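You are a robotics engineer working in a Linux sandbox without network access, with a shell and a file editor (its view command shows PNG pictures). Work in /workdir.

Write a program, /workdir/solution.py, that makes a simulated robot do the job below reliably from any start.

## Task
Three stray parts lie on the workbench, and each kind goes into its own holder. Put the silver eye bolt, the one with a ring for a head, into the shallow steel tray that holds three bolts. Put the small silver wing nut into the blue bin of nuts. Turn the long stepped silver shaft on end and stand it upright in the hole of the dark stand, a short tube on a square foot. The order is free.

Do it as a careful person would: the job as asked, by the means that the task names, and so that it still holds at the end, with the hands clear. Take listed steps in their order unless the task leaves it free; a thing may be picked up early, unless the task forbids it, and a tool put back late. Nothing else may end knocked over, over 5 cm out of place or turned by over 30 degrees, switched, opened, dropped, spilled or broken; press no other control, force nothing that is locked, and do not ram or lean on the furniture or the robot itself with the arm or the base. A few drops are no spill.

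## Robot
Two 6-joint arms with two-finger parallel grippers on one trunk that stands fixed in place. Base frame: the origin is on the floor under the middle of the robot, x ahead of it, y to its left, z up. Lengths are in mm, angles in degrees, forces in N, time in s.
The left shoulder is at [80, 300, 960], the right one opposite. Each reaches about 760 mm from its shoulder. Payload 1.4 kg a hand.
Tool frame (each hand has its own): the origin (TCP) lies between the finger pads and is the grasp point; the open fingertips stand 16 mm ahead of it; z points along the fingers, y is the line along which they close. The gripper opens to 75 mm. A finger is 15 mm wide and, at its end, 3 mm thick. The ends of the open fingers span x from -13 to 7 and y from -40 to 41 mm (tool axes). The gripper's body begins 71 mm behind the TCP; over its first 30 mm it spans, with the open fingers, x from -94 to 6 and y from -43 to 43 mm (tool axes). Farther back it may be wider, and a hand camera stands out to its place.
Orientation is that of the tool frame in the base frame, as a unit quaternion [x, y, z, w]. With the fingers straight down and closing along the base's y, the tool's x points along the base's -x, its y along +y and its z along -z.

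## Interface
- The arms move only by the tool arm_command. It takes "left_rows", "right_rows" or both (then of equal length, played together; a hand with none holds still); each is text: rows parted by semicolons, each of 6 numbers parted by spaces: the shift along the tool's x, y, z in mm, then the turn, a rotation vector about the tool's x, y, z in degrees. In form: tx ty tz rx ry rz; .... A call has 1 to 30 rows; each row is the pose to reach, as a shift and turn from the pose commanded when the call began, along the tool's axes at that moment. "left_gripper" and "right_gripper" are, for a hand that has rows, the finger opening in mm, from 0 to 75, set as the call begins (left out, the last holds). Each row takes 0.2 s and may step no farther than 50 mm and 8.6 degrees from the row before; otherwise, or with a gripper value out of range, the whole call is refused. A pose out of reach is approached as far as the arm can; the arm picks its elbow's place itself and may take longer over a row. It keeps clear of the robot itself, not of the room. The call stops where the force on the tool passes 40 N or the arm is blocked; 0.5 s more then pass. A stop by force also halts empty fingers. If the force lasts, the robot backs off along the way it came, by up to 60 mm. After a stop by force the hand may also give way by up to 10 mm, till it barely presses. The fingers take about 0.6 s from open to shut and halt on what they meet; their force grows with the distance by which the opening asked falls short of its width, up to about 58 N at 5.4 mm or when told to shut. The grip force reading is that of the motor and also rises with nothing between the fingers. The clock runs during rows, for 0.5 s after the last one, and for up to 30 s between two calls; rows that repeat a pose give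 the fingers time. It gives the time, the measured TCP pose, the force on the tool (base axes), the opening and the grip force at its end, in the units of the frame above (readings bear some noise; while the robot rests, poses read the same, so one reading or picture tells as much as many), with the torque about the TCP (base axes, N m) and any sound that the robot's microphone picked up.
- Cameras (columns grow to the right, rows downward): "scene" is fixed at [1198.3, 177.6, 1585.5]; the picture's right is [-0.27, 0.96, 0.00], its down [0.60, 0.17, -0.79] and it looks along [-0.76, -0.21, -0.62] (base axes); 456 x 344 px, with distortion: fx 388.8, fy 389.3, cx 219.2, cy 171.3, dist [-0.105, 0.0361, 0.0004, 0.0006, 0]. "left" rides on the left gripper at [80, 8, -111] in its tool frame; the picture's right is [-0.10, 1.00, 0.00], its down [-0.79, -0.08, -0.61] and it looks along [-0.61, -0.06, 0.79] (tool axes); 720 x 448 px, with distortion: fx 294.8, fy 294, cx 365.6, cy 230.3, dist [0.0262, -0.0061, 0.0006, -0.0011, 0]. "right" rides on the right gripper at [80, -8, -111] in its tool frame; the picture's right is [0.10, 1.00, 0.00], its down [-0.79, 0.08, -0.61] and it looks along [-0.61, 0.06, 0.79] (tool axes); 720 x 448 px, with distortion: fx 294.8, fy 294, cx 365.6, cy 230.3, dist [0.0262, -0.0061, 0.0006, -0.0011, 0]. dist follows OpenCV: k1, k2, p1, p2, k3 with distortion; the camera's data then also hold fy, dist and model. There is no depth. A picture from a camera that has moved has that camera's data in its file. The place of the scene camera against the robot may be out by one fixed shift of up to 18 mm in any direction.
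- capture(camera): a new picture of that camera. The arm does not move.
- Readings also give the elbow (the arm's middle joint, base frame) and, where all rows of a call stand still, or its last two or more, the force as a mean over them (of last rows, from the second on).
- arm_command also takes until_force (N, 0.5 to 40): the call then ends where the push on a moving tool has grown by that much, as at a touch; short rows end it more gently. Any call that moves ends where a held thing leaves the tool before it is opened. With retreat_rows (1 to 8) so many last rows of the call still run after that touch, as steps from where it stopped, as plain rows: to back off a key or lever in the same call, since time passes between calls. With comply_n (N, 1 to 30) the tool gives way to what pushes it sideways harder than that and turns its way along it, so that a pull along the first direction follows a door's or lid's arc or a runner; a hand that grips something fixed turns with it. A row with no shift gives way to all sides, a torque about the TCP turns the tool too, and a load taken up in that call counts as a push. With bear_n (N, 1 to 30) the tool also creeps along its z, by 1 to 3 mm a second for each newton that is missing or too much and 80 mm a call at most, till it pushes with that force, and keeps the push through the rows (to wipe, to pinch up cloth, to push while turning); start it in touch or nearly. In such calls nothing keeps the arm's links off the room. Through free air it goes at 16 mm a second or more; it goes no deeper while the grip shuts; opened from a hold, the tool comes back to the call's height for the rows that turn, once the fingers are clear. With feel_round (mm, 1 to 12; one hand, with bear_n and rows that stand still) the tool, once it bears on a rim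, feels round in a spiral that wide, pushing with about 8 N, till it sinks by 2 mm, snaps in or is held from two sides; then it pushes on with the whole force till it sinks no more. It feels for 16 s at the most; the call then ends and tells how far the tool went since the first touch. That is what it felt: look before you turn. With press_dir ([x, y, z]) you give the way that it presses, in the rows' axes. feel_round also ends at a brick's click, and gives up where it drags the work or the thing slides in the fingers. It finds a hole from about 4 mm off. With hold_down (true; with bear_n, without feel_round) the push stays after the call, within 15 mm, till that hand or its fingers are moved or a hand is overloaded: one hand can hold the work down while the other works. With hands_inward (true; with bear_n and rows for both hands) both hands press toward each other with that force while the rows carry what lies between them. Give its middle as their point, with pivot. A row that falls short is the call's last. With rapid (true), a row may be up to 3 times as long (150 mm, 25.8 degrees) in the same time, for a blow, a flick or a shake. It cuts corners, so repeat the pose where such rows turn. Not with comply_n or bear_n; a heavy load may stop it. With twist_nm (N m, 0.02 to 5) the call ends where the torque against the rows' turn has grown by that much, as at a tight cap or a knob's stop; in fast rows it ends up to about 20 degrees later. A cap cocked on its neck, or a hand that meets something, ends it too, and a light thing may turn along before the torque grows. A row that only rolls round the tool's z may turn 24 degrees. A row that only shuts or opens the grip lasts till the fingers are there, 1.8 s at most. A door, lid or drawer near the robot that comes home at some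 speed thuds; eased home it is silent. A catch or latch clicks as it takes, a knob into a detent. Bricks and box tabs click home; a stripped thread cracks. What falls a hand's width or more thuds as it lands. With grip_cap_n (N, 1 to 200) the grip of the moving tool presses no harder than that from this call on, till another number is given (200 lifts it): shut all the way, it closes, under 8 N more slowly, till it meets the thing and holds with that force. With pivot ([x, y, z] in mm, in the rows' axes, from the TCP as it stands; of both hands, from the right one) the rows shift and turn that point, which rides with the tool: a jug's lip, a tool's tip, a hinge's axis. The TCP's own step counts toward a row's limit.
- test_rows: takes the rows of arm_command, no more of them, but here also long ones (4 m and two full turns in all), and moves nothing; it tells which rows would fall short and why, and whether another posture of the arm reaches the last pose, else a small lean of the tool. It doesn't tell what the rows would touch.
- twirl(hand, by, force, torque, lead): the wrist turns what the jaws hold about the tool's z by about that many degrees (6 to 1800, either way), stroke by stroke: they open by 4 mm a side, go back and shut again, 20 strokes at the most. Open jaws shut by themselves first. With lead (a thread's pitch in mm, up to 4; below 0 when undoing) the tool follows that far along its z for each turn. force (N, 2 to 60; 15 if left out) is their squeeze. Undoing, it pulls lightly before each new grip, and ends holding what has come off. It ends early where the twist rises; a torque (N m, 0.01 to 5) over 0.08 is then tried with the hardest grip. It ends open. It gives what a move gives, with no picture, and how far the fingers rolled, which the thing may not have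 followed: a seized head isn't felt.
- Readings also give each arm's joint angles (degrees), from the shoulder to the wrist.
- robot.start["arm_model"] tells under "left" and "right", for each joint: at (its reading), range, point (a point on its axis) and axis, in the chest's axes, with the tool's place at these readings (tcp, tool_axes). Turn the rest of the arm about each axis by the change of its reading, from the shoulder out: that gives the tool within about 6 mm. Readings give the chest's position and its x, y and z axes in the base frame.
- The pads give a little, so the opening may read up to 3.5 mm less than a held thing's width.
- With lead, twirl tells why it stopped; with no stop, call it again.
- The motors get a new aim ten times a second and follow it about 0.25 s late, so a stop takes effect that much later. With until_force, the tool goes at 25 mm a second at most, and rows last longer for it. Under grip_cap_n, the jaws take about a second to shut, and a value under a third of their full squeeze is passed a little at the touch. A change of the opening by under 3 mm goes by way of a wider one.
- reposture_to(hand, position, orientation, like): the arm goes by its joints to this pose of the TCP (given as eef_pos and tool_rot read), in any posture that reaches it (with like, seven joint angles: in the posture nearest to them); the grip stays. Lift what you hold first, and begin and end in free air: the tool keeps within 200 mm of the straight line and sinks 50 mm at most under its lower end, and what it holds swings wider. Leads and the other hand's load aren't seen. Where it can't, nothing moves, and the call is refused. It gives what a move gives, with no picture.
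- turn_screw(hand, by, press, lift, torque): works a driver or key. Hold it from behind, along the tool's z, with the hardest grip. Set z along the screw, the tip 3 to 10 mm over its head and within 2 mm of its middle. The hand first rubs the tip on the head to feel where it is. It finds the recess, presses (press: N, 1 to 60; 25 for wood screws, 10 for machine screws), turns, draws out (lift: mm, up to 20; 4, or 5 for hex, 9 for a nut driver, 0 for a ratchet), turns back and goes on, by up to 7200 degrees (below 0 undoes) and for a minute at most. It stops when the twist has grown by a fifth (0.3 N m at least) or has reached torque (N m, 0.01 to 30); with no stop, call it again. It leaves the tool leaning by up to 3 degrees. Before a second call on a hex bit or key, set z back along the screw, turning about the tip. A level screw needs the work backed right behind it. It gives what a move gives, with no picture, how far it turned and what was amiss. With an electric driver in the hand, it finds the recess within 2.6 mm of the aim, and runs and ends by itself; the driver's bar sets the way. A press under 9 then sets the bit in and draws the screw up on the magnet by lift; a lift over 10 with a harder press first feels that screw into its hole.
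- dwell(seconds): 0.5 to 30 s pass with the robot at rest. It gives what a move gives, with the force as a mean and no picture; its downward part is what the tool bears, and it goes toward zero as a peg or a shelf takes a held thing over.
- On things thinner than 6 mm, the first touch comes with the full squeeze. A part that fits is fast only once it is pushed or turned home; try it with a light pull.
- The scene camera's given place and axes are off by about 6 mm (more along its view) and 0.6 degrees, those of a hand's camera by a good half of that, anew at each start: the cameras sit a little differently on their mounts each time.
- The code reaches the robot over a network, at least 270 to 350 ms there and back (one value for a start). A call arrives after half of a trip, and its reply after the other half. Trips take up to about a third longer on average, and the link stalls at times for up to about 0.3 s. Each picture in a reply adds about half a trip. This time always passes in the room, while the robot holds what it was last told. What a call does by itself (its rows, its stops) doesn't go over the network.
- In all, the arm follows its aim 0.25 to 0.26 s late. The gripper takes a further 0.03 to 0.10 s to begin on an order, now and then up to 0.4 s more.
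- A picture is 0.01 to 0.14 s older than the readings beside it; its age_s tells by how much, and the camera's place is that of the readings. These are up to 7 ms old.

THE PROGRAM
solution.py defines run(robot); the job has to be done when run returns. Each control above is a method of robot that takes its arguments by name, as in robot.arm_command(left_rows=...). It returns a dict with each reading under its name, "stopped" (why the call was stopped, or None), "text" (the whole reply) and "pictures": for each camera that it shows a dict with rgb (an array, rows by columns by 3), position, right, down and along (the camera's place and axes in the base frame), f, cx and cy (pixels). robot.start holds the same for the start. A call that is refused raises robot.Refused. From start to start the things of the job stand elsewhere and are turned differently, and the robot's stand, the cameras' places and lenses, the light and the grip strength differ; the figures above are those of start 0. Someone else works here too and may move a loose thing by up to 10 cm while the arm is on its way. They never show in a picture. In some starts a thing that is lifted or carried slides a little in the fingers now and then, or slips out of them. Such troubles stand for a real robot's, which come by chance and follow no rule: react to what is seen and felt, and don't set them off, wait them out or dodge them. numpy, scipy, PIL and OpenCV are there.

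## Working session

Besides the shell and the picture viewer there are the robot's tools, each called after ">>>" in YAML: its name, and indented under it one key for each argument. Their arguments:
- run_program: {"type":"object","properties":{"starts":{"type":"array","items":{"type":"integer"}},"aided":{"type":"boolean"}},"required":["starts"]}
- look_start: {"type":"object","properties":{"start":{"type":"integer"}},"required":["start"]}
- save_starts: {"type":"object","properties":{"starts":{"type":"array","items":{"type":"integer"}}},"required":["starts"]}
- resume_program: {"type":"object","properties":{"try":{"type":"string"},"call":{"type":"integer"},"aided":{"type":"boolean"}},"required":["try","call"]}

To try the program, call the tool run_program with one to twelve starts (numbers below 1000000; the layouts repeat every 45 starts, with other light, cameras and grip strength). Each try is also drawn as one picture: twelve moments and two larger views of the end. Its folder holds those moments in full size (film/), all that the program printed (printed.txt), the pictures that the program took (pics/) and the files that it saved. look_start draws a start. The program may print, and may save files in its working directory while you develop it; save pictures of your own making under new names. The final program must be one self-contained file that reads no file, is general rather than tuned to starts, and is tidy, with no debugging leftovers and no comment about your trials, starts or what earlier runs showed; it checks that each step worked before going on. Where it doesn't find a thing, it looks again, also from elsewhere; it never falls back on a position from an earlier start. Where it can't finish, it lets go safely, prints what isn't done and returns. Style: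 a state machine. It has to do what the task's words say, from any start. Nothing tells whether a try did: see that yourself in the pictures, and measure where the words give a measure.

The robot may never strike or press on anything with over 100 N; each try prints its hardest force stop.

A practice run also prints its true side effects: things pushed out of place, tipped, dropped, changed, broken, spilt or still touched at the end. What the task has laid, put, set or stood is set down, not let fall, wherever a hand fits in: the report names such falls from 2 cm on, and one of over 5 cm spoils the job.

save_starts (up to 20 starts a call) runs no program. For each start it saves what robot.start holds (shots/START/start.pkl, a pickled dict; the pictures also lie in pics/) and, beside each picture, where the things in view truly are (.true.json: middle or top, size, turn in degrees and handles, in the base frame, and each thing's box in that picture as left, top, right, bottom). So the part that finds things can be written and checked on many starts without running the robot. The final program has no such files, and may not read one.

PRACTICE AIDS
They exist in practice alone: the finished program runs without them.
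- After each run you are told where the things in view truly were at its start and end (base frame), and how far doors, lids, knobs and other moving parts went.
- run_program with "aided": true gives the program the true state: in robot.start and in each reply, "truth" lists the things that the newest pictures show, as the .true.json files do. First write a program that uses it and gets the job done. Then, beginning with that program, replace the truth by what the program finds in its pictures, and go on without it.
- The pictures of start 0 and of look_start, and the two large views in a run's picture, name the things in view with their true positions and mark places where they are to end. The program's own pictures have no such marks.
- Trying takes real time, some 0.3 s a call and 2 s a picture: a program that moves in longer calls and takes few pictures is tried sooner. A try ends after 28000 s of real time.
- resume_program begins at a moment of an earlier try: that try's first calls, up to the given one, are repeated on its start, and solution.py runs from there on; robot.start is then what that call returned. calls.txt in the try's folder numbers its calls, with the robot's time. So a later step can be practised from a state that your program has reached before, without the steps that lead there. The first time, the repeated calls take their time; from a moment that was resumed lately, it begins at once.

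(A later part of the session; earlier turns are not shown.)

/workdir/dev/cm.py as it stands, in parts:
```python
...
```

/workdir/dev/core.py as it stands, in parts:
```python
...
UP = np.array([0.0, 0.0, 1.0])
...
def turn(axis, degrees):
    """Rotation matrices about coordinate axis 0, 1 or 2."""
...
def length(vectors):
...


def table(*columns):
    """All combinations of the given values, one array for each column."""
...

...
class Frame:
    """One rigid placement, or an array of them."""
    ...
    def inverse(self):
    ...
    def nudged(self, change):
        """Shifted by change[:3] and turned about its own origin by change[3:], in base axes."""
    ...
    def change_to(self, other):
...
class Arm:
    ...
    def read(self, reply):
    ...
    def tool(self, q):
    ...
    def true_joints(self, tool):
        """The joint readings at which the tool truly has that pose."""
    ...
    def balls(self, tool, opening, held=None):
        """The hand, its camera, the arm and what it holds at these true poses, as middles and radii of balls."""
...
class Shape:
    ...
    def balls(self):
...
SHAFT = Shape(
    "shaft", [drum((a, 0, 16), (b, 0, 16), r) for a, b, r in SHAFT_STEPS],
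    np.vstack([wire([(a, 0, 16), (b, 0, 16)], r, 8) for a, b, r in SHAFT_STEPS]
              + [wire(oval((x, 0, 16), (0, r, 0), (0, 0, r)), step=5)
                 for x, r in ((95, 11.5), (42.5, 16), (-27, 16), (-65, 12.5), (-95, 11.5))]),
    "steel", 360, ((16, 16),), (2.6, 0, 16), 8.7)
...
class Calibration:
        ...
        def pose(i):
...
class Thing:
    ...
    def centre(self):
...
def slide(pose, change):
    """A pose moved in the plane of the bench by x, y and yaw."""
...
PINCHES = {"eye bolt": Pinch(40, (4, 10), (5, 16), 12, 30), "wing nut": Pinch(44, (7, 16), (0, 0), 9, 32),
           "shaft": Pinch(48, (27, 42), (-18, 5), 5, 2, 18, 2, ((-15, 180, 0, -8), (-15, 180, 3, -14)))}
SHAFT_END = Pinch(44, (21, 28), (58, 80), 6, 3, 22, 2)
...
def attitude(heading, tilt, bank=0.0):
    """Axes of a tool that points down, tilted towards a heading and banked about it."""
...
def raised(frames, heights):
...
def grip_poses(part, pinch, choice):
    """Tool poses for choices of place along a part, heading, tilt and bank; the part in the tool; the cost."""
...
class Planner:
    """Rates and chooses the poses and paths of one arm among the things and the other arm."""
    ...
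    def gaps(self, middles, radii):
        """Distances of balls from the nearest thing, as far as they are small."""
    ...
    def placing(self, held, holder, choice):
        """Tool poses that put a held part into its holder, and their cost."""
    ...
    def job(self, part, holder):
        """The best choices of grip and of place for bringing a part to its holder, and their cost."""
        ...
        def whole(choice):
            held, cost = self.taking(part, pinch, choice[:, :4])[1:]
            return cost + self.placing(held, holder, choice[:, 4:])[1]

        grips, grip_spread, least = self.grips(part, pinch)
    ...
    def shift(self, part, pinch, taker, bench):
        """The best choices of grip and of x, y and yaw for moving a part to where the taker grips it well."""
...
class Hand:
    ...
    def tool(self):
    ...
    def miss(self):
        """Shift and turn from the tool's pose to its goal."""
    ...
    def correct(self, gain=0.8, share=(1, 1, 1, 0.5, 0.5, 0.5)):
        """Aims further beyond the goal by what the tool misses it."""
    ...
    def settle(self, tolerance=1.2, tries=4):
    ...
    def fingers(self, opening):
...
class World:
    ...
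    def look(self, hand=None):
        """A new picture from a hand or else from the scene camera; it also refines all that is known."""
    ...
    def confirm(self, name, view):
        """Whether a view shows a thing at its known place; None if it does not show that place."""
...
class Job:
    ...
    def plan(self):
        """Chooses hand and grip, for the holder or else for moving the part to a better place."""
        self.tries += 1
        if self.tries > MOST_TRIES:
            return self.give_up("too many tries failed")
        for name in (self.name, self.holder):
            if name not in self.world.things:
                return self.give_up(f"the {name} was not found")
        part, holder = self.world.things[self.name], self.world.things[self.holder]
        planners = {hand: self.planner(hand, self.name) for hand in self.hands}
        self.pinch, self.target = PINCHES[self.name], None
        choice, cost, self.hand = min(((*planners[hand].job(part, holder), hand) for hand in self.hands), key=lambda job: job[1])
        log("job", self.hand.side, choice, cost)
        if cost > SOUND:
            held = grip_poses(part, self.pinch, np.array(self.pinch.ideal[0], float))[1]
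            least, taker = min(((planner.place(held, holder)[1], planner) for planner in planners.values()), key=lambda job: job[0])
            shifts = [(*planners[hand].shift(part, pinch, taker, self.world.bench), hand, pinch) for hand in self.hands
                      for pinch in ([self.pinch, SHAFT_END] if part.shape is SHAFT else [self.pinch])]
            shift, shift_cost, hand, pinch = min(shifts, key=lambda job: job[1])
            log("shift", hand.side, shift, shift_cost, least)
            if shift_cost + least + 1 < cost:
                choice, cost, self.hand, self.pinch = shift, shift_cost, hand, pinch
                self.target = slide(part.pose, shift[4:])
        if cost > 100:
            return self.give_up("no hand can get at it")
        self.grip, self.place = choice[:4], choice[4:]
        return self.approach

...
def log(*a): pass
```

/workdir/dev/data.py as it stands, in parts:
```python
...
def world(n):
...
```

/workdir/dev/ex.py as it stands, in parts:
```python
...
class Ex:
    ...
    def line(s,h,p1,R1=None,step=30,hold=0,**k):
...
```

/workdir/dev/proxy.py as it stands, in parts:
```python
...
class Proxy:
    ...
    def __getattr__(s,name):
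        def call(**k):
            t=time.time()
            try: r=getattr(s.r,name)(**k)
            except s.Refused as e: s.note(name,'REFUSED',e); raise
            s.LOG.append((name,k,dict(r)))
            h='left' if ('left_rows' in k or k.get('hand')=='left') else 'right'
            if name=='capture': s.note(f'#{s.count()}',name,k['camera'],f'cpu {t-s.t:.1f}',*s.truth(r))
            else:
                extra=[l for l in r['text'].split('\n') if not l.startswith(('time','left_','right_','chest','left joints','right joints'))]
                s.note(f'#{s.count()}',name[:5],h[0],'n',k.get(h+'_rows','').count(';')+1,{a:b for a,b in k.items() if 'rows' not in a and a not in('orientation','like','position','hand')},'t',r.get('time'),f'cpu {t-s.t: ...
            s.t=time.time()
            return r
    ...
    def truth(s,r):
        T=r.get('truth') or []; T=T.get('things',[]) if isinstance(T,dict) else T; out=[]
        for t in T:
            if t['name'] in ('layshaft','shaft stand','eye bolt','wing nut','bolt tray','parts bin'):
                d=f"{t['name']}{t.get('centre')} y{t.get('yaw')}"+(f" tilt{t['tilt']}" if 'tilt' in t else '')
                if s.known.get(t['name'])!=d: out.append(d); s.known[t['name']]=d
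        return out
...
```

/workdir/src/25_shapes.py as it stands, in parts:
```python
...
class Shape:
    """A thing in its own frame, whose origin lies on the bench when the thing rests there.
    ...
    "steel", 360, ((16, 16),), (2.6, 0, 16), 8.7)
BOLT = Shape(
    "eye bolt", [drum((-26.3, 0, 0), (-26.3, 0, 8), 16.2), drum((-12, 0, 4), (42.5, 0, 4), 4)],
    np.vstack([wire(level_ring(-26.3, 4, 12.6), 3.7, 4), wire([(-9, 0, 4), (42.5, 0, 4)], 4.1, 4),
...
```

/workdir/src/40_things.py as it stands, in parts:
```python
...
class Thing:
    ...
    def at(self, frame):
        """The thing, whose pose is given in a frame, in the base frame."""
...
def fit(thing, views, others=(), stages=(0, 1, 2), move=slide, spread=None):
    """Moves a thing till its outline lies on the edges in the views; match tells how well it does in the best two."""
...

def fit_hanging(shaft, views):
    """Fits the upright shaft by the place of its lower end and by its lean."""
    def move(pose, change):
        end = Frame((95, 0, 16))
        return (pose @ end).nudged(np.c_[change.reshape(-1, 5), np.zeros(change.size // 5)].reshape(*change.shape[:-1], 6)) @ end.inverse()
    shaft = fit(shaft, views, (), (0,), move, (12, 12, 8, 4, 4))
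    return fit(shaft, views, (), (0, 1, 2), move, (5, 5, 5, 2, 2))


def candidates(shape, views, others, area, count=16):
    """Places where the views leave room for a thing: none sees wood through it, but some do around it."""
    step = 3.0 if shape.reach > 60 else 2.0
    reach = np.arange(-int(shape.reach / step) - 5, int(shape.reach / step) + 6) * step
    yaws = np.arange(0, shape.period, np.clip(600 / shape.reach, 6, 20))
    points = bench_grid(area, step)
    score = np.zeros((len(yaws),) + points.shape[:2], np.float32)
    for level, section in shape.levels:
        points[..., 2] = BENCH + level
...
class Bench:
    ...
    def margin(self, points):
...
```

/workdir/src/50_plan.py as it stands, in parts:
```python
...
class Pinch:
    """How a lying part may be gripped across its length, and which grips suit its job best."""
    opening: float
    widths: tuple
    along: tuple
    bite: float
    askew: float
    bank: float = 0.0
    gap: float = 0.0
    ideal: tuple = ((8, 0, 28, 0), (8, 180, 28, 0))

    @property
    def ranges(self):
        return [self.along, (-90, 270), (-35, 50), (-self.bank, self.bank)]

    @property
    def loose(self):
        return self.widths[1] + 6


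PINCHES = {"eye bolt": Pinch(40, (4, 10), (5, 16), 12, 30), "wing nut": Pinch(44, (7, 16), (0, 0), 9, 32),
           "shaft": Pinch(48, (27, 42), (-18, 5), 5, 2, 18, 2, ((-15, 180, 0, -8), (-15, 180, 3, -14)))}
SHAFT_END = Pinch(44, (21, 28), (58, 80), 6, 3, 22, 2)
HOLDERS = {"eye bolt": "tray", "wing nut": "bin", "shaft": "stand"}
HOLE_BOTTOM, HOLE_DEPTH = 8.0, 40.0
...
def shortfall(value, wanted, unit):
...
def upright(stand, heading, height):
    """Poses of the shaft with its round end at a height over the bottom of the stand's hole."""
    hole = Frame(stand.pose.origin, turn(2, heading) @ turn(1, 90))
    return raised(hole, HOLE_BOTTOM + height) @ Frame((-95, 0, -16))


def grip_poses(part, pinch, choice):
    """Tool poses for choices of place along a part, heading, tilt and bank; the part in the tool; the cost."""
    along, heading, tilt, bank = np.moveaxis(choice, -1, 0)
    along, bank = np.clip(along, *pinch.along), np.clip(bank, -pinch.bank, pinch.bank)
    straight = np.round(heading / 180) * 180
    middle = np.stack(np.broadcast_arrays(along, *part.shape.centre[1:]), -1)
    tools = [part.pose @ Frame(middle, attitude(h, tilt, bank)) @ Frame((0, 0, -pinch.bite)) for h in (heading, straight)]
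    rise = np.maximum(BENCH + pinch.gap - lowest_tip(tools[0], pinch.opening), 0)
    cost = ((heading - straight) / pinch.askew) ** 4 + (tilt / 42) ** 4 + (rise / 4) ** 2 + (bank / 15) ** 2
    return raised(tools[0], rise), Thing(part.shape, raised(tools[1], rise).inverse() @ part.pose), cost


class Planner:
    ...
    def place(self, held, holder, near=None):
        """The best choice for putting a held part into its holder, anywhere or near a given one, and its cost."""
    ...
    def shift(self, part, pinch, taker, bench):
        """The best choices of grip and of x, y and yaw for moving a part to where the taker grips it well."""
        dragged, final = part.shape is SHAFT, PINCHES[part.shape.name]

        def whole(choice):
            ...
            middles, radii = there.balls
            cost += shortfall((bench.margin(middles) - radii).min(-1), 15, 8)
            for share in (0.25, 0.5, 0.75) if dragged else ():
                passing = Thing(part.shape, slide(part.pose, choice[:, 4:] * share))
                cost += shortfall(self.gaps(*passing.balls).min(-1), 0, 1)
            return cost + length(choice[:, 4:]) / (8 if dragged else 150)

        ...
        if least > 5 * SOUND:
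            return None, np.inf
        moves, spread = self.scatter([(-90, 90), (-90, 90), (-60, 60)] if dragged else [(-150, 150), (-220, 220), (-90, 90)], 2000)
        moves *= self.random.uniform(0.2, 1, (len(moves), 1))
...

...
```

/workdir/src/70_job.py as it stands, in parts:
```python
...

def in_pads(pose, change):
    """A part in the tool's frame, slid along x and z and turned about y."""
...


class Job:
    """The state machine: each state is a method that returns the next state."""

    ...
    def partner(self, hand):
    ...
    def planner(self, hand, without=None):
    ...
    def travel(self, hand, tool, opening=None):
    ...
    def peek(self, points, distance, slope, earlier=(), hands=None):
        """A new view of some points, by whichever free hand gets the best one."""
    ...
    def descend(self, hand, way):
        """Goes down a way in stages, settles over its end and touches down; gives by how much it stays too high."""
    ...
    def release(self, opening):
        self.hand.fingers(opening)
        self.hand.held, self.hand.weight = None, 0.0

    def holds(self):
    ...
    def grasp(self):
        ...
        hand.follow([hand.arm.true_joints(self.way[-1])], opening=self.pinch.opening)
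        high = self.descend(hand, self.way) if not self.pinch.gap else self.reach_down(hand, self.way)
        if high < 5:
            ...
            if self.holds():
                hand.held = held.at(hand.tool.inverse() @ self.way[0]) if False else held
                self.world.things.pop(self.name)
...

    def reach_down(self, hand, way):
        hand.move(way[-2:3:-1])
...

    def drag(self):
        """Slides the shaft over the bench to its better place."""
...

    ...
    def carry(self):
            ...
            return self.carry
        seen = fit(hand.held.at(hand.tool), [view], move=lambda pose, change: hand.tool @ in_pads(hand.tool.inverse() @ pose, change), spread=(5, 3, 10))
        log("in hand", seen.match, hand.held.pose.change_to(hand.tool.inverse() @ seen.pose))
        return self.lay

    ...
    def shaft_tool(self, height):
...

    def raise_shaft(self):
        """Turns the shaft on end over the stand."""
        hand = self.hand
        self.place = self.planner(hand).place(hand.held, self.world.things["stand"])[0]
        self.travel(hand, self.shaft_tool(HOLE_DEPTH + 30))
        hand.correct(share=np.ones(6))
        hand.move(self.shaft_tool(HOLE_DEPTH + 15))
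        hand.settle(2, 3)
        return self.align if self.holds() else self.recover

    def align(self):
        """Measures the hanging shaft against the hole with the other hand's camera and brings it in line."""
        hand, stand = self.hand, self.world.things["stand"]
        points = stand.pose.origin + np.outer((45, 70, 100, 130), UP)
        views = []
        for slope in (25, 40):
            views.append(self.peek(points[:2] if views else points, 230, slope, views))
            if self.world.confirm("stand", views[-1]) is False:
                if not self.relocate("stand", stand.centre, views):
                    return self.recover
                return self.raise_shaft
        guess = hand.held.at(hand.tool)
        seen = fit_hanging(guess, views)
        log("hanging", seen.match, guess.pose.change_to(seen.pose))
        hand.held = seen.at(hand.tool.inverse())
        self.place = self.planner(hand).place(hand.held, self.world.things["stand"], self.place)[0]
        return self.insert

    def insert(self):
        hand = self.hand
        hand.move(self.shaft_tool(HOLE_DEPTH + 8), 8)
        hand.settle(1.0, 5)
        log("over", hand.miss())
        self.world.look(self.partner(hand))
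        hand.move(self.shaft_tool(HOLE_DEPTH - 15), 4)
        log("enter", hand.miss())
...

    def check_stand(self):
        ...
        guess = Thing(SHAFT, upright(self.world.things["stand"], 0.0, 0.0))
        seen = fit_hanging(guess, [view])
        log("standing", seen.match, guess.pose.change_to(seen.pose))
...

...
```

```bash
cd /workdir
python - <<'E'
def sub(p,a,b,n=1):
    s=open(p).read(); assert a in s,(p,a); open(p,'w').write(s.replace(a,b) if n==0 else s.replace(a,b,n))
def between(p,a,b,new):
    s=open(p).read(); i=s.index(a); j=s.index(b,i) if b else len(s); open(p,'w').write(s[:i]+new+s[j:])
P='/workdir/src/50_plan.py'
sub(P,"    gap: float = 0.0\n","")
sub(P,'"shaft": Pinch(48, (27, 42), (-18, 5), 5, 2, 18, 2, ((-15, 180, 0, -8), (-15, 180, 3, -14)))}','"shaft": Pinch(46, (23, 38), (1, 3), 1, 2, 8, ((2, 180, -15, 0), (2, 180, -18, -3)))}')
sub(P,"Pinch(44, (21, 28), (58, 80), 6, 3, 22, 2)","Pinch(42, (21, 28), (58, 80), 2, 3, 15)")
sub(P,"BENCH + pinch.gap - lowest_tip","part.pose.origin[..., 2] - lowest_tip")
sub(P,"@ Frame((-95, 0, -16))","@ SHAFT_FOOT.inverse()")
sub(P,"""            cost += shortfall((bench.margin(middles) - radii).min(-1), 15, 8)
""","""            cost += shortfall((bench.margin(middles) - radii).min(-1), 25, 8)
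""")
sub(P,"length(choice[:, 4:]) / (8 if dragged else 150)","length(choice[:, 4:] * (1, 1, 2)) / (40 if dragged else 200)")
sub(P,"[(-90, 90), (-90, 90), (-60, 60)] if dragged","[(-90, 90), (-120, 120), (-50, 50)] if dragged")
S='/workdir/src/25_shapes.py'
sub(S,"BOLT = Shape(\n    \"eye","SHAFT_FOOT = Frame((95, 0, 16))\nBOLT = Shape(\n    \"eye")
T='/workdir/src/40_things.py'
between(T,"def fit_hanging","def candidates",'''def lean(pose, change):
    """The upright shaft's pose, shifted by x, y and z and leant about its foot."""
    change = np.concatenate([change, 0 * change[..., :1]], -1)
    return (pose @ SHAFT_FOOT).nudged(change) @ SHAFT_FOOT.inverse()


def fit_upright(shaft, views):
    return fit(shaft, views, (), (0, 1, 2), lean, (5, 5, 5, 2, 2))


def fit_held(held, tool, views, shifts, angles):
    """The best match for a part that may have slid along the tool's x and z and turned about its y."""
    def slip(pose, change):
        x, z, angle = np.moveaxis(change, -1, 0)
        return tool @ Frame(np.stack([x, 0 * x, z], -1), turn(1, angle)) @ tool.inverse() @ pose

    starts = [Thing(held.shape, slip(tool @ held.pose, change)) for change in np.stack(table(shifts, 0, angles), -1)]
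    found = sorted((fit(part, views, (), (0,), slip, (8, 8, 6)) for part in starts), key=lambda part: -part.match)
    return max((fit(part, views, (), (1, 2), slip, (8, 8, 6)) for part in found[:4]), key=lambda part: part.match)


def anchored(view, thing):
    """A copy of a view whose camera is moved so that it sees a thing exactly at its known place."""
    view = copy.copy(view)
    view.camera = thing.pose @ fit(thing, [view], (), (1, 2)).pose.inverse() @ view.camera
    return view


''')
J='/workdir/src/70_job.py'
between(J,"def in_pads","class Job","")
sub(J,"high = self.descend(hand, self.way) if not self.pinch.gap else self.reach_down(hand, self.way)","high = self.descend(hand, self.way)")
sub(J,"held.at(hand.tool.inverse() @ self.way[0]) if False else held","held")
between(J,"    def reach_down","    def drag(","")
sub(J,"""        self.hand.fingers(opening)
        self.hand.held""","""        self.hand.fingers(self.hand.width + 4)
        self.hand.fingers(opening)
        self.hand.held""")
between(J,"        seen = fit(hand.held.at(hand.tool), [view], move","        return self.lay",'''        seen = fit_held(hand.held, hand.tool, [view], (0,), (-30, -20, -10, 0, 10, 20, 30))
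        log("in hand", seen.match, hand.held.pose.change_to(hand.tool.inverse() @ seen.pose))
''')
between(J,"    def raise_shaft","    def insert",'''    def raise_shaft(self):
        """Turns the shaft on end over the stand."""
        hand = self.hand
        self.world.look(hand)
        self.place = self.planner(hand).place(hand.held, self.world.things["stand"])[0]
        self.travel(hand, self.shaft_tool(HOLE_DEPTH + 30))
        hand.correct(share=np.ones(6))
        hand.move(self.shaft_tool(HOLE_DEPTH + 15))
        hand.settle(2, 3)
        self.world.look(hand)
        self.peek(self.world.things["stand"].pose.origin + np.outer((45, 70, 100, 130), UP), 230, 25)
        return self.align if self.holds() else self.recover

    def align(self):
        """Measures the hanging shaft against the hole from two sides and brings it in line."""
        hand = self.hand
        for attempt in range(4):
            views = [self.world.look(self.partner(hand)), self.world.look()]
            self.world.confirm("stand", views[0])
            stand = self.world.things["stand"]
            views = [anchored(view, stand) for view in views]
            guess = hand.held.at(hand.tool)
            seen = guess if attempt else fit_held(hand.held, hand.tool, views[:1], (-16, 0, 16), np.arange(-40, 41, 10))
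            seen = fit_upright(seen, views)
            log("hanging", seen.match, guess.pose.change_to(seen.pose), "foot", (seen.pose @ SHAFT_FOOT).origin - stand.pose.origin, seen.pose.axes[:2, 0] * 57)
            hand.held = seen.at(hand.tool.inverse())
            if attempt and length(((seen.pose @ SHAFT_FOOT).origin - stand.pose.origin)[:2]) < 1.2:
                break
            hand.move(self.shaft_tool(HOLE_DEPTH + 8), 8)
            hand.settle(1.0, 5)
            log("over", hand.miss())
        return self.insert

''')
sub(J,"""        hand.move(self.shaft_tool(HOLE_DEPTH + 8), 8)
        hand.settle(1.0, 5)
        log("over", hand.miss())
        self.world.look(self.partner(hand))
""","")
sub(J,"seen = fit_hanging(guess, [view])","seen = fit_upright(guess, [view, self.world.look()])")
p='/workdir/dev/proxy.py'
sub(p,"r.get(h+'_grasp_force'),*extra)","r.get(h+'_grasp_force'),*extra,*s.truth(r))")
sub(p,"""d=f"{t['name']}{t.get('centre')} y{t.get('yaw')}"+(f" tilt{t['tilt']}" if 'tilt' in t else '')""","""d='|'+t['name'].split()[-1].replace('layshaft','shaft')+' '+' '.join(f'{v:.0f}' for v in t['centre'])+f" y{t['yaw']:.0f} t{t['tilt']:.0f}\"""")
E
sed -i 's/s\/ F \\\[\[^\]\]\*\\\]\/\/;/& s\/ t [0-9.]+\/\/; s\/repos l n 1\/p\/;/' dev/lg; cat dev/lg; dev/rs; cat dev/pl.py
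```

```text
#!/bin/bash
# lg RUN [from-regex] : compact log
sed -E 's/ \{\}//; s/ cpu 0\.[0-9]//; s/arm_c //; s/ F \[[^]]*\]//; s/ t [0-9.]+//; s/repos l n 1/p/; s/\[ +/[/g; s/ +/ /g; s/(left|right)_gripper/g/' /workdir/runs/$1/calls.log | cut -c1-${W:-170}
from data import *
name=sys.argv[1]
for n in map(int,sys.argv[2:]):
    T,C,A=world(n)
    if name not in T or HOLDERS[name] not in T: print(n,'missing'); continue
    if name=='shaft': T[name].pose=T[name].pose.shifted((-22,0,0)); T.pop('eye bolt',0); T.pop('wing nut',0)
    t0=time.time(); R=[]
    for s in SIDES:
        P=Planner(A[s],[t for k,t in T.items() if k!=name]+C); c,cost=P.job(T[name],T[HOLDERS[name]]); R.append((cost,s,c,P))
    cost,s,c,P=min(R,key=lambda r:r[0]); tool,held,_=grip_poses(T[name],PINCHES[name],c[:4]); g=P.cost(tool[None],PINCHES[name].opening)[0]+_
    tp,pc=P.placing(T[name].shape,held,T[HOLDERS[name]],c[None,4:]); part=Thing(T[name].shape,tp@held)
    print(n,s[0],'%.0f=%.0f+%.0f'%(cost,g,pc[0]),*c.round().astype(int),'| h %.0f room %.0f %.0f'%(part.centre[0,2]-BENCH,P.room(tp,20).min(),P.load_room(part).min()),'t%.0f'%(time.time()-t0),flush=True)
```

```bash
cd /workdir && cat > dev/pl.py <<'E'
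from data import *
class B:
    def margin(s,p): return np.minimum(p[...,0]-476,780-p[...,0])
for n in map(int,sys.argv[1:]):
    T,C,A=world(n); T.pop('eye bolt',0); T.pop('wing nut',0); t0=time.time()
    if 'stand' not in T: print(n,'missing'); continue
    other=A['right'].balls(Frame((380,-330,1080),attitude(0,25)),75)
    P=Planner(A['left'],[t for k,t in T.items() if k!='shaft']+C,other)
    c,cost=P.shift(T['shaft'],SHAFT_END,P,B()); s=Thing(SHAFT,slide(T['shaft'].pose,c[4:])); j,jc=P.job(s,T['stand'])
    print(n,T['stand'].centre[:2],'shift',c,'%.1f'%cost,'job',j,'%.1f'%jc,'t%.0f'%(time.time()-t0),flush=True)
E
dev/py dev/pl.py 0 1 2 3 4 5 6 7 8 9 10 11 & dev/py dev/pl.py 12 13 14 15 16 17 18 19 20 21 22 23 > /tmp/b; wait; cat /tmp/b
```

```text
0 [726. 101.] shift [ 71.5   0.3  15.2  -0.3 -24.3  -1.1   3.3] 4.5 job [  1.  180.5  -6.4  -2.8 201. ] 0.4 t4
1 [742.  44.] shift [ 69.6   0.7  27.9  -0.9 -10.9 -88.4  -0.6] 2.5 job [  1.1 180.   -6.1  -0.  181. ] 0.0 t4
2 [772.  76.] shift [ 66.6   0.6  25.9  -0.1 -10.2 -87.9  -1.5] 2.4 job [  0.8 179.8  -6.4   0.8 161.7] 0.0 t4
3 [721. -25.] shift [ 57.4   0.3  33.9   6.6 -28.3   1.6   2.3] 1.5 job [  1.1 180.   -5.8  -0.  155.9] 0.0 t3
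4 [703. -12.] shift [ 61.4   0.9  30.4   5.1 -28.1   1.9   3. ] 1.2 job [  0.9 180.   -5.7   0.  170.9] 0.0 t3
5 [723.  46.] shift [ 69.6   0.7  27.9  -0.9 -10.9 -88.4  -0.6] 2.5 job [  1.  180.   -5.9   0.  177.2] 0.0 t4
6 [719. 104.] shift [ 62.6   0.3   8.1  -0.1 -24.4   1.9   3.4] 4.5 job [  0.9 180.5  -5.9  -2.7 168.7] 0.4 t4
7 [754.  73.] shift [ 75.8   0.9  17.2   1.1  -8.2 -89.5   1.2] 2.3 job [  1.3 180.   -5.7  -0.  179.2] 0.0 t4
8 [722.  11.] shift [ 78.6   1.   27.   -1.1 -24.5   0.8   3.3] 4.7 job [  0.9 180.5  -5.6  -2.7 167.5] 0.3 t4
9 [725. -23.] shift [ 56.8   1.   34.4   6.2 -27.9  -0.2   3.7] 1.5 job [  1.  180.1  -6.4  -0.  158.6] 0.0 t4
10 [703.  65.] shift [ 69.6   0.7  27.9  -0.9 -10.9 -88.4  -0.6] 2.5 job [  1.1 180.   -5.6   0.  160.1] 0.0 t5
11 [790.  76.] shift [ 66.6   0.6  25.9  -0.1 -10.2 -87.9  -1.5] 2.4 job [  1.6 179.7  -2.3  -5.9 168.8] 7.5 t4
12 [744. 100.] shift [ 75.8   0.9  17.2   1.1  -8.2 -89.5   1.2] 2.3 job [  1.  180.   -5.7  -0.  181.5] 0.0 t5
13 [666. 106.] shift [ 76.5   0.7  19.3   0.9  -8.9 -89.9   2. ] 2.4 job [  1.  180.   -6.2  -0.  161. ] 0.0 t5
14 [769.  29.] shift [ 68.    0.6  28.5  -1.   -9.7 -89.5   0.3] 2.5 job [  1.5 180.4  -3.7  -5.9 164.8] 3.2 t4
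15 [708.   1.] shift [ 72.1   0.4  17.9   3.2 -24.7   7.3   3.3] 4.6 job [  1.1 180.4  -5.9  -2.5 190.8] 0.3 t4
16 [750.  75.] shift [ 78.8 181.   -9.7  -6.2 -28.1  -1.6   3.3] 1.1 job [  1.2 180.   -6.4   0.  178. ] 0.0 t3
17 [778.  63.] shift [ 77.1   0.4  18.3   0.8  -9.8 -89.2   0.6] 2.3 job [  1.1 179.7  -4.8  -4.9 166.8] 2.4 t4
18 [763.  78.] shift [ 68.1  -0.8   7.2   2.4 -24.4  -3.9   3.3] 4.5 job [  1.  180.5  -6.7  -2.7 175.5] 0.4 t4
19 [760. -27.] shift [ 79.   -0.1  10.1  -0.4 -24.4  -0.5   3.4] 4.5 job [  0.7 179.8  -2.8  -8.1 163. ] 45.6 t4
20 [655.  87.] shift [ 76.5   0.7  19.3   0.9  -8.9 -89.9   2. ] 2.4 job [  1.1 180.   -5.8   0.  169.1] 0.0 t5
21 [787.  75.] shift [ 69.6   0.7  27.9  -0.9 -10.9 -88.4  -0.6] 2.5 job [  1.2 180.8  -3.1  -5.6 168.4] 5.2 t5
22 [718. 140.] shift [ 79.5 180.9  -8.   -4.4 -28.1   1.2   3.6] 0.9 job [  0.8 180.   -6.5   0.  199.3] 0.0 t4
23 [744.  27.] shift [ 77.9 181.   -9.   -6.4 -28.5   1.8   2.1] 1.1 job [  0.9 180.   -5.7  -0.  169.2] 0.0 t4
```

```bash
cd /workdir && cat > dev/ed.py <<'E'
import glob
def path(p): return glob.glob(f'/workdir/src/{p}*.py')[0] if p[0].isdigit() else p
def sub(p,a,b,n=1):
    p=path(p); s=open(p).read(); assert a in s,(p,a); open(p,'w').write(s.replace(a,b) if n==0 else s.replace(a,b,n))
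def between(p,a,b,new):
    p=path(p); s=open(p).read(); i=s.index(a); j=s.index(b,i) if b else len(s); open(p,'w').write(s[:i]+new+s[j:])
E
dev/py - <<'E'
from ed import *
sub('50','Pinch(46, (23, 38), (1, 3), 1, 2, 8, ((2, 180, -15, 0), (2, 180, -18, -3)))','Pinch(46, (23, 38), (-10, 3), 1, 2, 10, ((2, 180, -8, 0), (2, 180, -8, -3)))')
sub('50',"""            return cost + self.placing(held, holder, choice[:, 4:])[1]
""","""            torque = part.shape.weight * (choice[:, 0] - part.shape.centre[0])
            return cost + (torque / 60) ** 2 + self.placing(held, holder, choice[:, 4:])[1]
""")
E
dev/rs; cat >> dev/pl.py <<'E'
    held=grip_poses(s,PINCHES['shaft'],j[:4])[1]; tool=P.placing(held,T['stand'],j[None,4:])[0]; q=P.arm.true_joints(tool)[0]
    m,r=P.arm.balls(tool[0],46); print('   q',q,'low',(m[:,2]-r).min()-860,'gap',P.gaps(m,r).min(),P.arm.true_joints(raised(tool,55))[0])
E
dev/py dev/pl.py 19 11 21 0 & dev/py dev/pl.py 24 25 26 27 28 29 30 31 32 33 34 35 36 37 38 39 > /tmp/b; wait; grep -v '  q' /tmp/b | cut -c1-150
```

```text
19 [760. -27.] shift [ 76.5 180.6  -0.7   0.  -10.5 -81.3  -2. ] 2.1 job [ -9.8 179.8   3.8  -6.4 160.5] 27.5 t5
   q [-24.8  74.9  19.3  -9.5   1.   -0.1] low -0.016454660804356536 gap 40.0 [-24.8  76.6   3.4   4.8   1.   -0.1]
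11 [790.  76.] shift [ 60.3  -0.4  19.2   1.9 -10.7 -81.3  -1.9] 2.1 job [ -7.6 179.4  -0.1  -6.9 169.9] 4.7 t4
   q [-17.1  70.4  25.1  -7.   -0.1  -0. ] low 7.3992895472995315 gap 13.008224544363188 [-17.1  69.9  13.6   5.1  -0.1  -0. ]
21 [787.  75.] shift [ 65.    0.4  17.7   3.  -11.4 -80.9  -2. ] 2.1 job [ -4.3 179.7  -1.9  -6.5 169.3] 3.5 t5
   q [-17.2  69.6  25.8  -4.9   0.    0. ] low 7.345376708883123 gap 12.814924287713254 [-17.2  69.3  13.8   7.3   0.    0. ]
0 [726. 101.] shift [ 78.  180.1   0.3  -0.7 -10.8 -81.1  -2.2] 2.1 job [  2.6 180.   -7.1  -0.  152.8] 0.0 t5
   q [-13.5  51.4  57.9 -13.4  13.6   1.7] low 10.997778979155783 gap 15.59683524968159 [-13.5  47.5  52.1  -3.7  13.6   1.7]
24 [757.  91.] shift [ 67.5   0.8  18.2   3.1 -11.1 -80.9  -2.4] 2.1 job [  2.6 180.1  -6.8   0.  185. ] 0.0 t4
25 [744.  40.] shift [ 67.5   0.8  18.2   3.1 -11.1 -80.9  -2.4] 2.1 job [  2.6 180.   -6.7  -0.  154.7] 0.0 t5
26 [701.  70.] shift [ 75.4 180.4  -5.6  -7.4 -27.9   0.2   2.2] 1.1 job [  2.6 180.2  -7.2  -0.3 173.6] 0.0 t4
27 [679.  75.] shift [ 78.5 180.8  -9.5  -6.3 -28.    0.7   2.2] 1.1 job [  2.6 180.1  -6.9  -0.2 182.6] 0.0 t4
28 [802. 140.] shift [ 75.7  -1.1  20.9   0.3  -9.4 -82.   -0.6] 2.2 job [ -4.5 179.8  -2.4   4.5 163.5] 3.0 t4
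29 [709.  35.] shift [ 76.7 180.2  -7.4  -7.  -27.8   0.9   2.8] 1.1 job [  2.6 180.1  -6.7  -0.2 192.2] 0.0 t4
30 [750.  94.] shift [ 78.9 180.6  -8.2  -4.4 -28.    0.9   2.1] 0.8 job [  2.6 180.2  -6.6  -0.2 182.2] 0.0 t4
31 [781.  99.] shift [ 72.8 180.    3.7  -1.2 -10.3 -81.3  -2. ] 2.1 job [  0.8 180.   -6.2  -1.8 166.2] 0.2 t4
32 [801.  71.] shift [ 71.5   0.7  20.4   2.4 -11.3 -81.4  -1.8] 2.1 job [-10.  178.9   3.2  -5.  168.2] 37.6 t4
33 [728.  42.] shift [ 64.8  -0.1  18.3   3.1 -11.  -81.1  -2. ] 2.1 job [  2.6 180.   -6.2  -0.  150.1] 0.0 t4
34 [728.  64.] shift [ 64.3   0.4  17.7   3.2 -10.6 -81.6  -2.2] 2.1 job [  2.6 180.   -7.5   0.  165.6] 0.0 t4
35 [753. 120.] shift [ 73.7  -0.8  13.2   0.7 -10.7 -81.   -2.4] 2.1 job [  2.6 180.   -7.3   0.  166.1] 0.0 t5
36 [710.  91.] shift [ 77.7 180.5  -1.9  -1.8 -10.7 -81.2  -2.3] 2.1 job [  2.6 180.   -6.3   0.  179.7] 0.0 t5
37 [742.  36.] shift [ 64.2   0.3  17.7   3.1 -10.6 -80.9  -2.1] 2.1 job [  2.6 180.   -7.1   0.  164.4] 0.0 t5
38 [630.  83.] shift [ 64.4   0.7  17.3   3.2 -10.7 -81.   -2.3] 2.1 job [  2.6 180.   -6.8  -0.  175.1] 0.0 t5
39 [738.  54.] shift [ 64.3   0.7  17.3   3.2 -10.9 -81.   -2.1] 2.1 job [  2.6 180.   -6.7   0.  169. ] 0.0 t5
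```

```bash
cd /workdir && dev/py - <<'E'
from ed import *
sub('70','least, taker = min(((planner.place(held, holder)[1], planner) for planner in planners.values()), key=lambda job: job[0])','taker = min(planners.values(), key=lambda planner: planner.place(held, holder)[1])')
sub('70','''            log("shift", hand.side, shift, shift_cost, least)
            if shift_cost + least + 1 < cost:''','''            log("shift", hand.side, shift, shift_cost)
            if shift_cost < 100 and shift_cost + taker.job(Thing(part.shape, slide(part.pose, shift[4:])), holder)[1] + 1 < cost:''')
E
dev/rs; sed -i 's/^run,a,b/run,a,b/' dev/cm.py; timeout 100 dev/py dev/smoke.py 013_start1 36; tail -3 /tmp/smoke/calls.log | cut -c1-200
```

```text
replay ends at 36
#35 arm_c l n 5 {'left_gripper': 0.0} t 110.0 cpu 0.0 pos [510.7, 115.6, 883.7] F [-9.8, 6.4, -3.8] w 24.6 49.9
> width 24.60
> STATE drag shaft
```

>>> run_program:
  starts: [0,1,19,32]
  aided: true

```text
start 0: the program ran to its end; ended at 295 s after 167 calls; force stops 0; side effects: none; picture: runs/014_start0/film.png
truly, at the start (base frame, mm): eye bolt middle [588.0, 118.0, 864.0], turned -73.0 degrees; bolt tray middle [620.0, 250.0, 874.0], turned 0.0 degrees; wing nut middle [577.0, -14.0, 870.0], turned 73.0 degrees; parts bin middle [623.0, -147.0, 922.0], turned -101.0 degrees; layshaft middle [529.0, 230.0, 876.0], turned -94.0 degrees; shaft stand middle [726.0, 101.0, 884.0], turned -78.0 degrees; nut middle [558.0, -172.0, 868.0], turned -55.0 degrees; flange bolt middle [601.0, 223.0, 872.0], turned 0.0 degrees; flange bolt middle [611.0, 250.0, 872.0], turned 0.0 degrees; nut middle [583.0, -177.0, 868.0], turned 14.0 degrees; flange bolt middle [621.0, 277.0, 872.0],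 turned 0.0 degrees; nut middle [552.0, -138.0, 868.0], turned -78.0 degrees; nut middle [599.0, -147.0, 868.0], turned -9.0 degrees; nut middle [625.0, -187.0, 868.0], turned 83.0 degrees; nut middle [626.0, -153.0, 868.0], turned 60.0 degrees; synchro ring middle [785.0, 330.0, 864.0], turned -90.0 degrees
truly, at the end (base frame, mm): eye bolt middle [588.0, 118.0, 864.0], turned -73.0 degrees; bolt tray middle [621.0, 251.0, 874.0], turned 0.0 degrees; wing nut middle [577.0, -14.0, 870.0], turned 73.0 degrees; parts bin middle [623.0, -147.0, 922.0], turned -101.0 degrees; layshaft middle [724.0, 100.0, 963.0], turned -25.0 degrees; shaft stand middle [726.0, 101.0, 884.0], turned -77.0 degrees; nut middle [558.0, -172.0, 868.0], turned -55.0 degrees; flange bolt middle [611.0, 256.0, 871.0], turned -5.0 degrees; flange bolt middle [601.0, 229.0, 871.0], turned -5.0 degrees; flange bolt middle [622.0, 283.0, 871.0], turned -4.0 degrees; nut middle [583.0, -177.0, 868.0], turned 14.0 degrees; nut middle [552.0, -138.0, 868.0], turned -78.0 degrees; nut middle [599.0, -147.0, 868.0], turned -9.0 degrees; nut middle [625.0, -187.0, 868.0], turned 83.0 degrees; nut middle [572.0, -97.0, 868.0], turned -101.0 degrees; nut middle [626.0, -153.0, 868.0], turned 60.0 degrees
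truly, parts that move: right workbench drawer slides from 0 (shut) to 565 (open) mm: 0 at the start, 0 to 0 on the way, 0 at the end; ball bearing inner race turns from 0 (shut) to 360 (open) degrees: -0 at the start, -0 to -0 on the way, -0 at the end
All three parts are in their holders.

start 1: the program ran to its end; ended at 241 s after 117 calls; force stops 0; side effects: none; picture: runs/014_start1/film.png
truly, at the start (base frame, mm): eye bolt middle [589.0, 9.0, 864.0], turned -93.0 degrees; bolt tray middle [620.0, 200.0, 874.0], turned 0.0 degrees; wing nut middle [593.0, -115.0, 870.0], turned 8.0 degrees; parts bin middle [605.0, -234.0, 922.0], turned -92.0 degrees; layshaft middle [529.0, 180.0, 876.0], turned -94.0 degrees; shaft stand middle [742.0, 44.0, 884.0], turned 59.0 degrees; flange bolt middle [621.0, 227.0, 872.0], turned 0.0 degrees; flange bolt middle [611.0, 200.0, 872.0], turned 0.0 degrees; flange bolt middle [601.0, 173.0, 872.0], turned 0.0 degrees; nut middle [534.0, -236.0, 868.0], turned -69.0 degrees; synchro ring middle [785.0, 280.0, 864.0], turned -90.0 degrees; idler gear middle [790.0, 180.0, 874.0], turned -90.0 degrees; round pump cover middle [798.0, 390.0, 867.0], turned -90.0 degrees; thrust washer middle [778.0, 503.0, 862.0], turned -90.0 degrees
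truly, at the end (base frame, mm): eye bolt middle [589.0, 9.0, 864.0], turned -93.0 degrees; bolt tray middle [622.0, 200.0, 874.0], turned 0.0 degrees; wing nut middle [593.0, -115.0, 870.0], turned 8.0 degrees; parts bin middle [605.0, -234.0, 922.0], turned -92.0 degrees; layshaft middle [740.0, 44.0, 963.0], turned -57.0 degrees; shaft stand middle [742.0, 44.0, 884.0], turned 59.0 degrees; nut middle [534.0, -236.0, 868.0], turned -69.0 degrees; nut middle [570.0, -270.0, 868.0], turned 23.0 degrees; nut middle [581.0, -238.0, 868.0], turned 0.0 degrees; nut middle [572.0, -191.0, 868.0], turned -23.0 degrees; nut middle [613.0, -273.0, 868.0], turned 92.0 degrees; nut middle [609.0, -239.0, 868.0], turned 69.0 degrees; flange bolt middle [623.0, 222.0, 871.0], turned 5.0 degrees; flange bolt middle [613.0, 195.0, 871.0], turned 4.0 degrees; flange bolt middle [603.0, 168.0, 871.0], turned 4.0 degrees; nut middle [618.0, -192.0, 868.0], turned 46.0 degrees
truly, parts that move: dowel pin slides from 0 (shut) to 10 (open) mm: 0 at the start, 0 to 0 on the way, 0 at the end; ball bearing inner race turns from 0 (shut) to 360 (open) degrees: -0 at the start, -0 to -0 on the way, -0 at the end
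All three parts are in their holders.

start 19: the program ran to its end; ended at 143 s after 44 calls; force stops 0; side effects: layshaft on the floor; layshaft was dropped, not set down; picture: runs/014_start19/film.png
truly, at the start (base frame, mm): eye bolt middle [594.0, 120.0, 864.0], turned -73.0 degrees; bolt tray middle [620.0, 250.0, 874.0], turned 0.0 degrees; wing nut middle [662.0, 37.0, 870.0], turned 19.0 degrees; parts bin middle [621.0, -214.0, 922.0], turned 116.0 degrees; layshaft middle [529.0, 230.0, 876.0], turned -94.0 degrees; shaft stand middle [760.0, -27.0, 884.0], turned 167.0 degrees; nut middle [604.0, -272.0, 868.0], turned -37.0 degrees; flange bolt middle [601.0, 223.0, 872.0], turned 0.0 degrees; flange bolt middle [611.0, 250.0, 872.0], turned 0.0 degrees; flange bolt middle [621.0, 277.0, 872.0], turned 0.0 degrees; nut middle [595.0, -184.0, 868.0], turned -60.0 degrees; nut middle [615.0, -211.0, 868.0], turned -83.0 degrees; nut middle [630.0, -257.0, 868.0], turned -106.0 degrees; nut middle [640.0, -199.0, 868.0], turned -152.0 degrees; nut middle [634.0, -166.0, 868.0], turned -129.0 degrees; nut middle [670.0, -236.0, 868.0], turned -175.0 degrees
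truly, at the end (base frame, mm): eye bolt middle [594.0, 120.0, 864.0], turned -73.0 degrees; bolt tray middle [621.0, 250.0, 874.0], turned 0.0 degrees; wing nut middle [662.0, 37.0, 870.0], turned 19.0 degrees; parts bin middle [621.0, -214.0, 922.0], turned 116.0 degrees; layshaft middle [431.0, -41.0, 17.0], turned 24.0 degrees; shaft stand middle [760.0, -27.0, 884.0], turned 167.0 degrees; nut middle [604.0, -272.0, 868.0], turned -37.0 degrees; flange bolt middle [612.0, 245.0, 871.0], turned 5.0 degrees; flange bolt middle [602.0, 218.0, 871.0], turned 4.0 degrees; flange bolt middle [622.0, 272.0, 871.0], turned 5.0 degrees; nut middle [630.0, -257.0, 868.0], turned -106.0 degrees; nut middle [595.0, -184.0, 868.0], turned -60.0 degrees; nut middle [615.0, -211.0, 868.0], turned -83.0 degrees; nut middle [640.0, -199.0, 868.0], turned -152.0 degrees; nut middle [634.0, -166.0, 868.0], turned -129.0 degrees; nut middle [670.0, -236.0, 868.0], turned -175.0 degrees
Not done: the shaft is not in the stand: no hand can get at it

start 32: the program ran to its end; ended at 57 s after 21 calls; force stops 0; side effects: none; picture: runs/014_start32/film.png
truly, at the start (base frame, mm): eye bolt middle [520.0, 60.0, 864.0], turned 0.0 degrees; bolt tray middle [620.0, 200.0, 874.0], turned 0.0 degrees; wing nut middle [508.0, 0.0, 870.0], turned -176.0 degrees; parts bin middle [577.0, -146.0, 922.0], turned -67.0 degrees; layshaft middle [529.0, 180.0, 876.0], turned -94.0 degrees; shaft stand middle [801.0, 71.0, 884.0], turned -157.0 degrees; flange bolt middle [621.0, 227.0, 872.0], turned 0.0 degrees; flange bolt middle [611.0, 200.0, 872.0], turned 0.0 degrees; flange bolt middle [601.0, 173.0, 872.0], turned 0.0 degrees; nut middle [582.0,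 -149.0, 868.0], turned 94.0 degrees; nut middle [571.0, -102.0, 868.0], turned 71.0 degrees; nut middle [598.0, -90.0, 868.0], turned 140.0 degrees; synchro ring middle [785.0, 280.0, 864.0], turned -90.0 degrees; round pump cover middle [798.0, 390.0, 867.0], turned -90.0 degrees; idler gear middle [790.0, 180.0, 874.0], turned -90.0 degrees; thrust washer middle [778.0, 503.0, 862.0], turned -90.0 degrees
truly, at the end (base frame, mm): eye bolt middle [520.0, 60.0, 864.0], turned 0.0 degrees; bolt tray middle [620.0, 200.0, 874.0], turned 0.0 degrees; wing nut middle [508.0, 0.0, 870.0], turned -176.0 degrees; parts bin middle [577.0, -146.0, 922.0], turned -67.0 degrees; layshaft middle [529.0, 180.0, 876.0], turned -94.0 degrees; shaft stand middle [801.0, 71.0, 884.0], turned -157.0 degrees; nut middle [561.0, -193.0, 868.0], turned 48.0 degrees; nut middle [557.0, -160.0, 868.0], turned 25.0 degrees; nut middle [529.0, -121.0, 868.0], turned 2.0 degrees; nut middle [601.0, -178.0, 868.0], turned 117.0 degrees; nut middle [582.0, -149.0, 868.0], turned 94.0 degrees; flange bolt middle [621.0, 227.0, 872.0], turned 0.0 degrees; flange bolt middle [611.0, 200.0, 872.0], turned 0.0 degrees; flange bolt middle [601.0, 173.0, 872.0], turned 0.0 degrees; nut middle [571.0, -102.0, 868.0], turned 71.0 degrees; nut middle [598.0, -90.0, 868.0], turned 140.0 degrees
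Not done: the shaft is not in the stand: no hand can get at it
```

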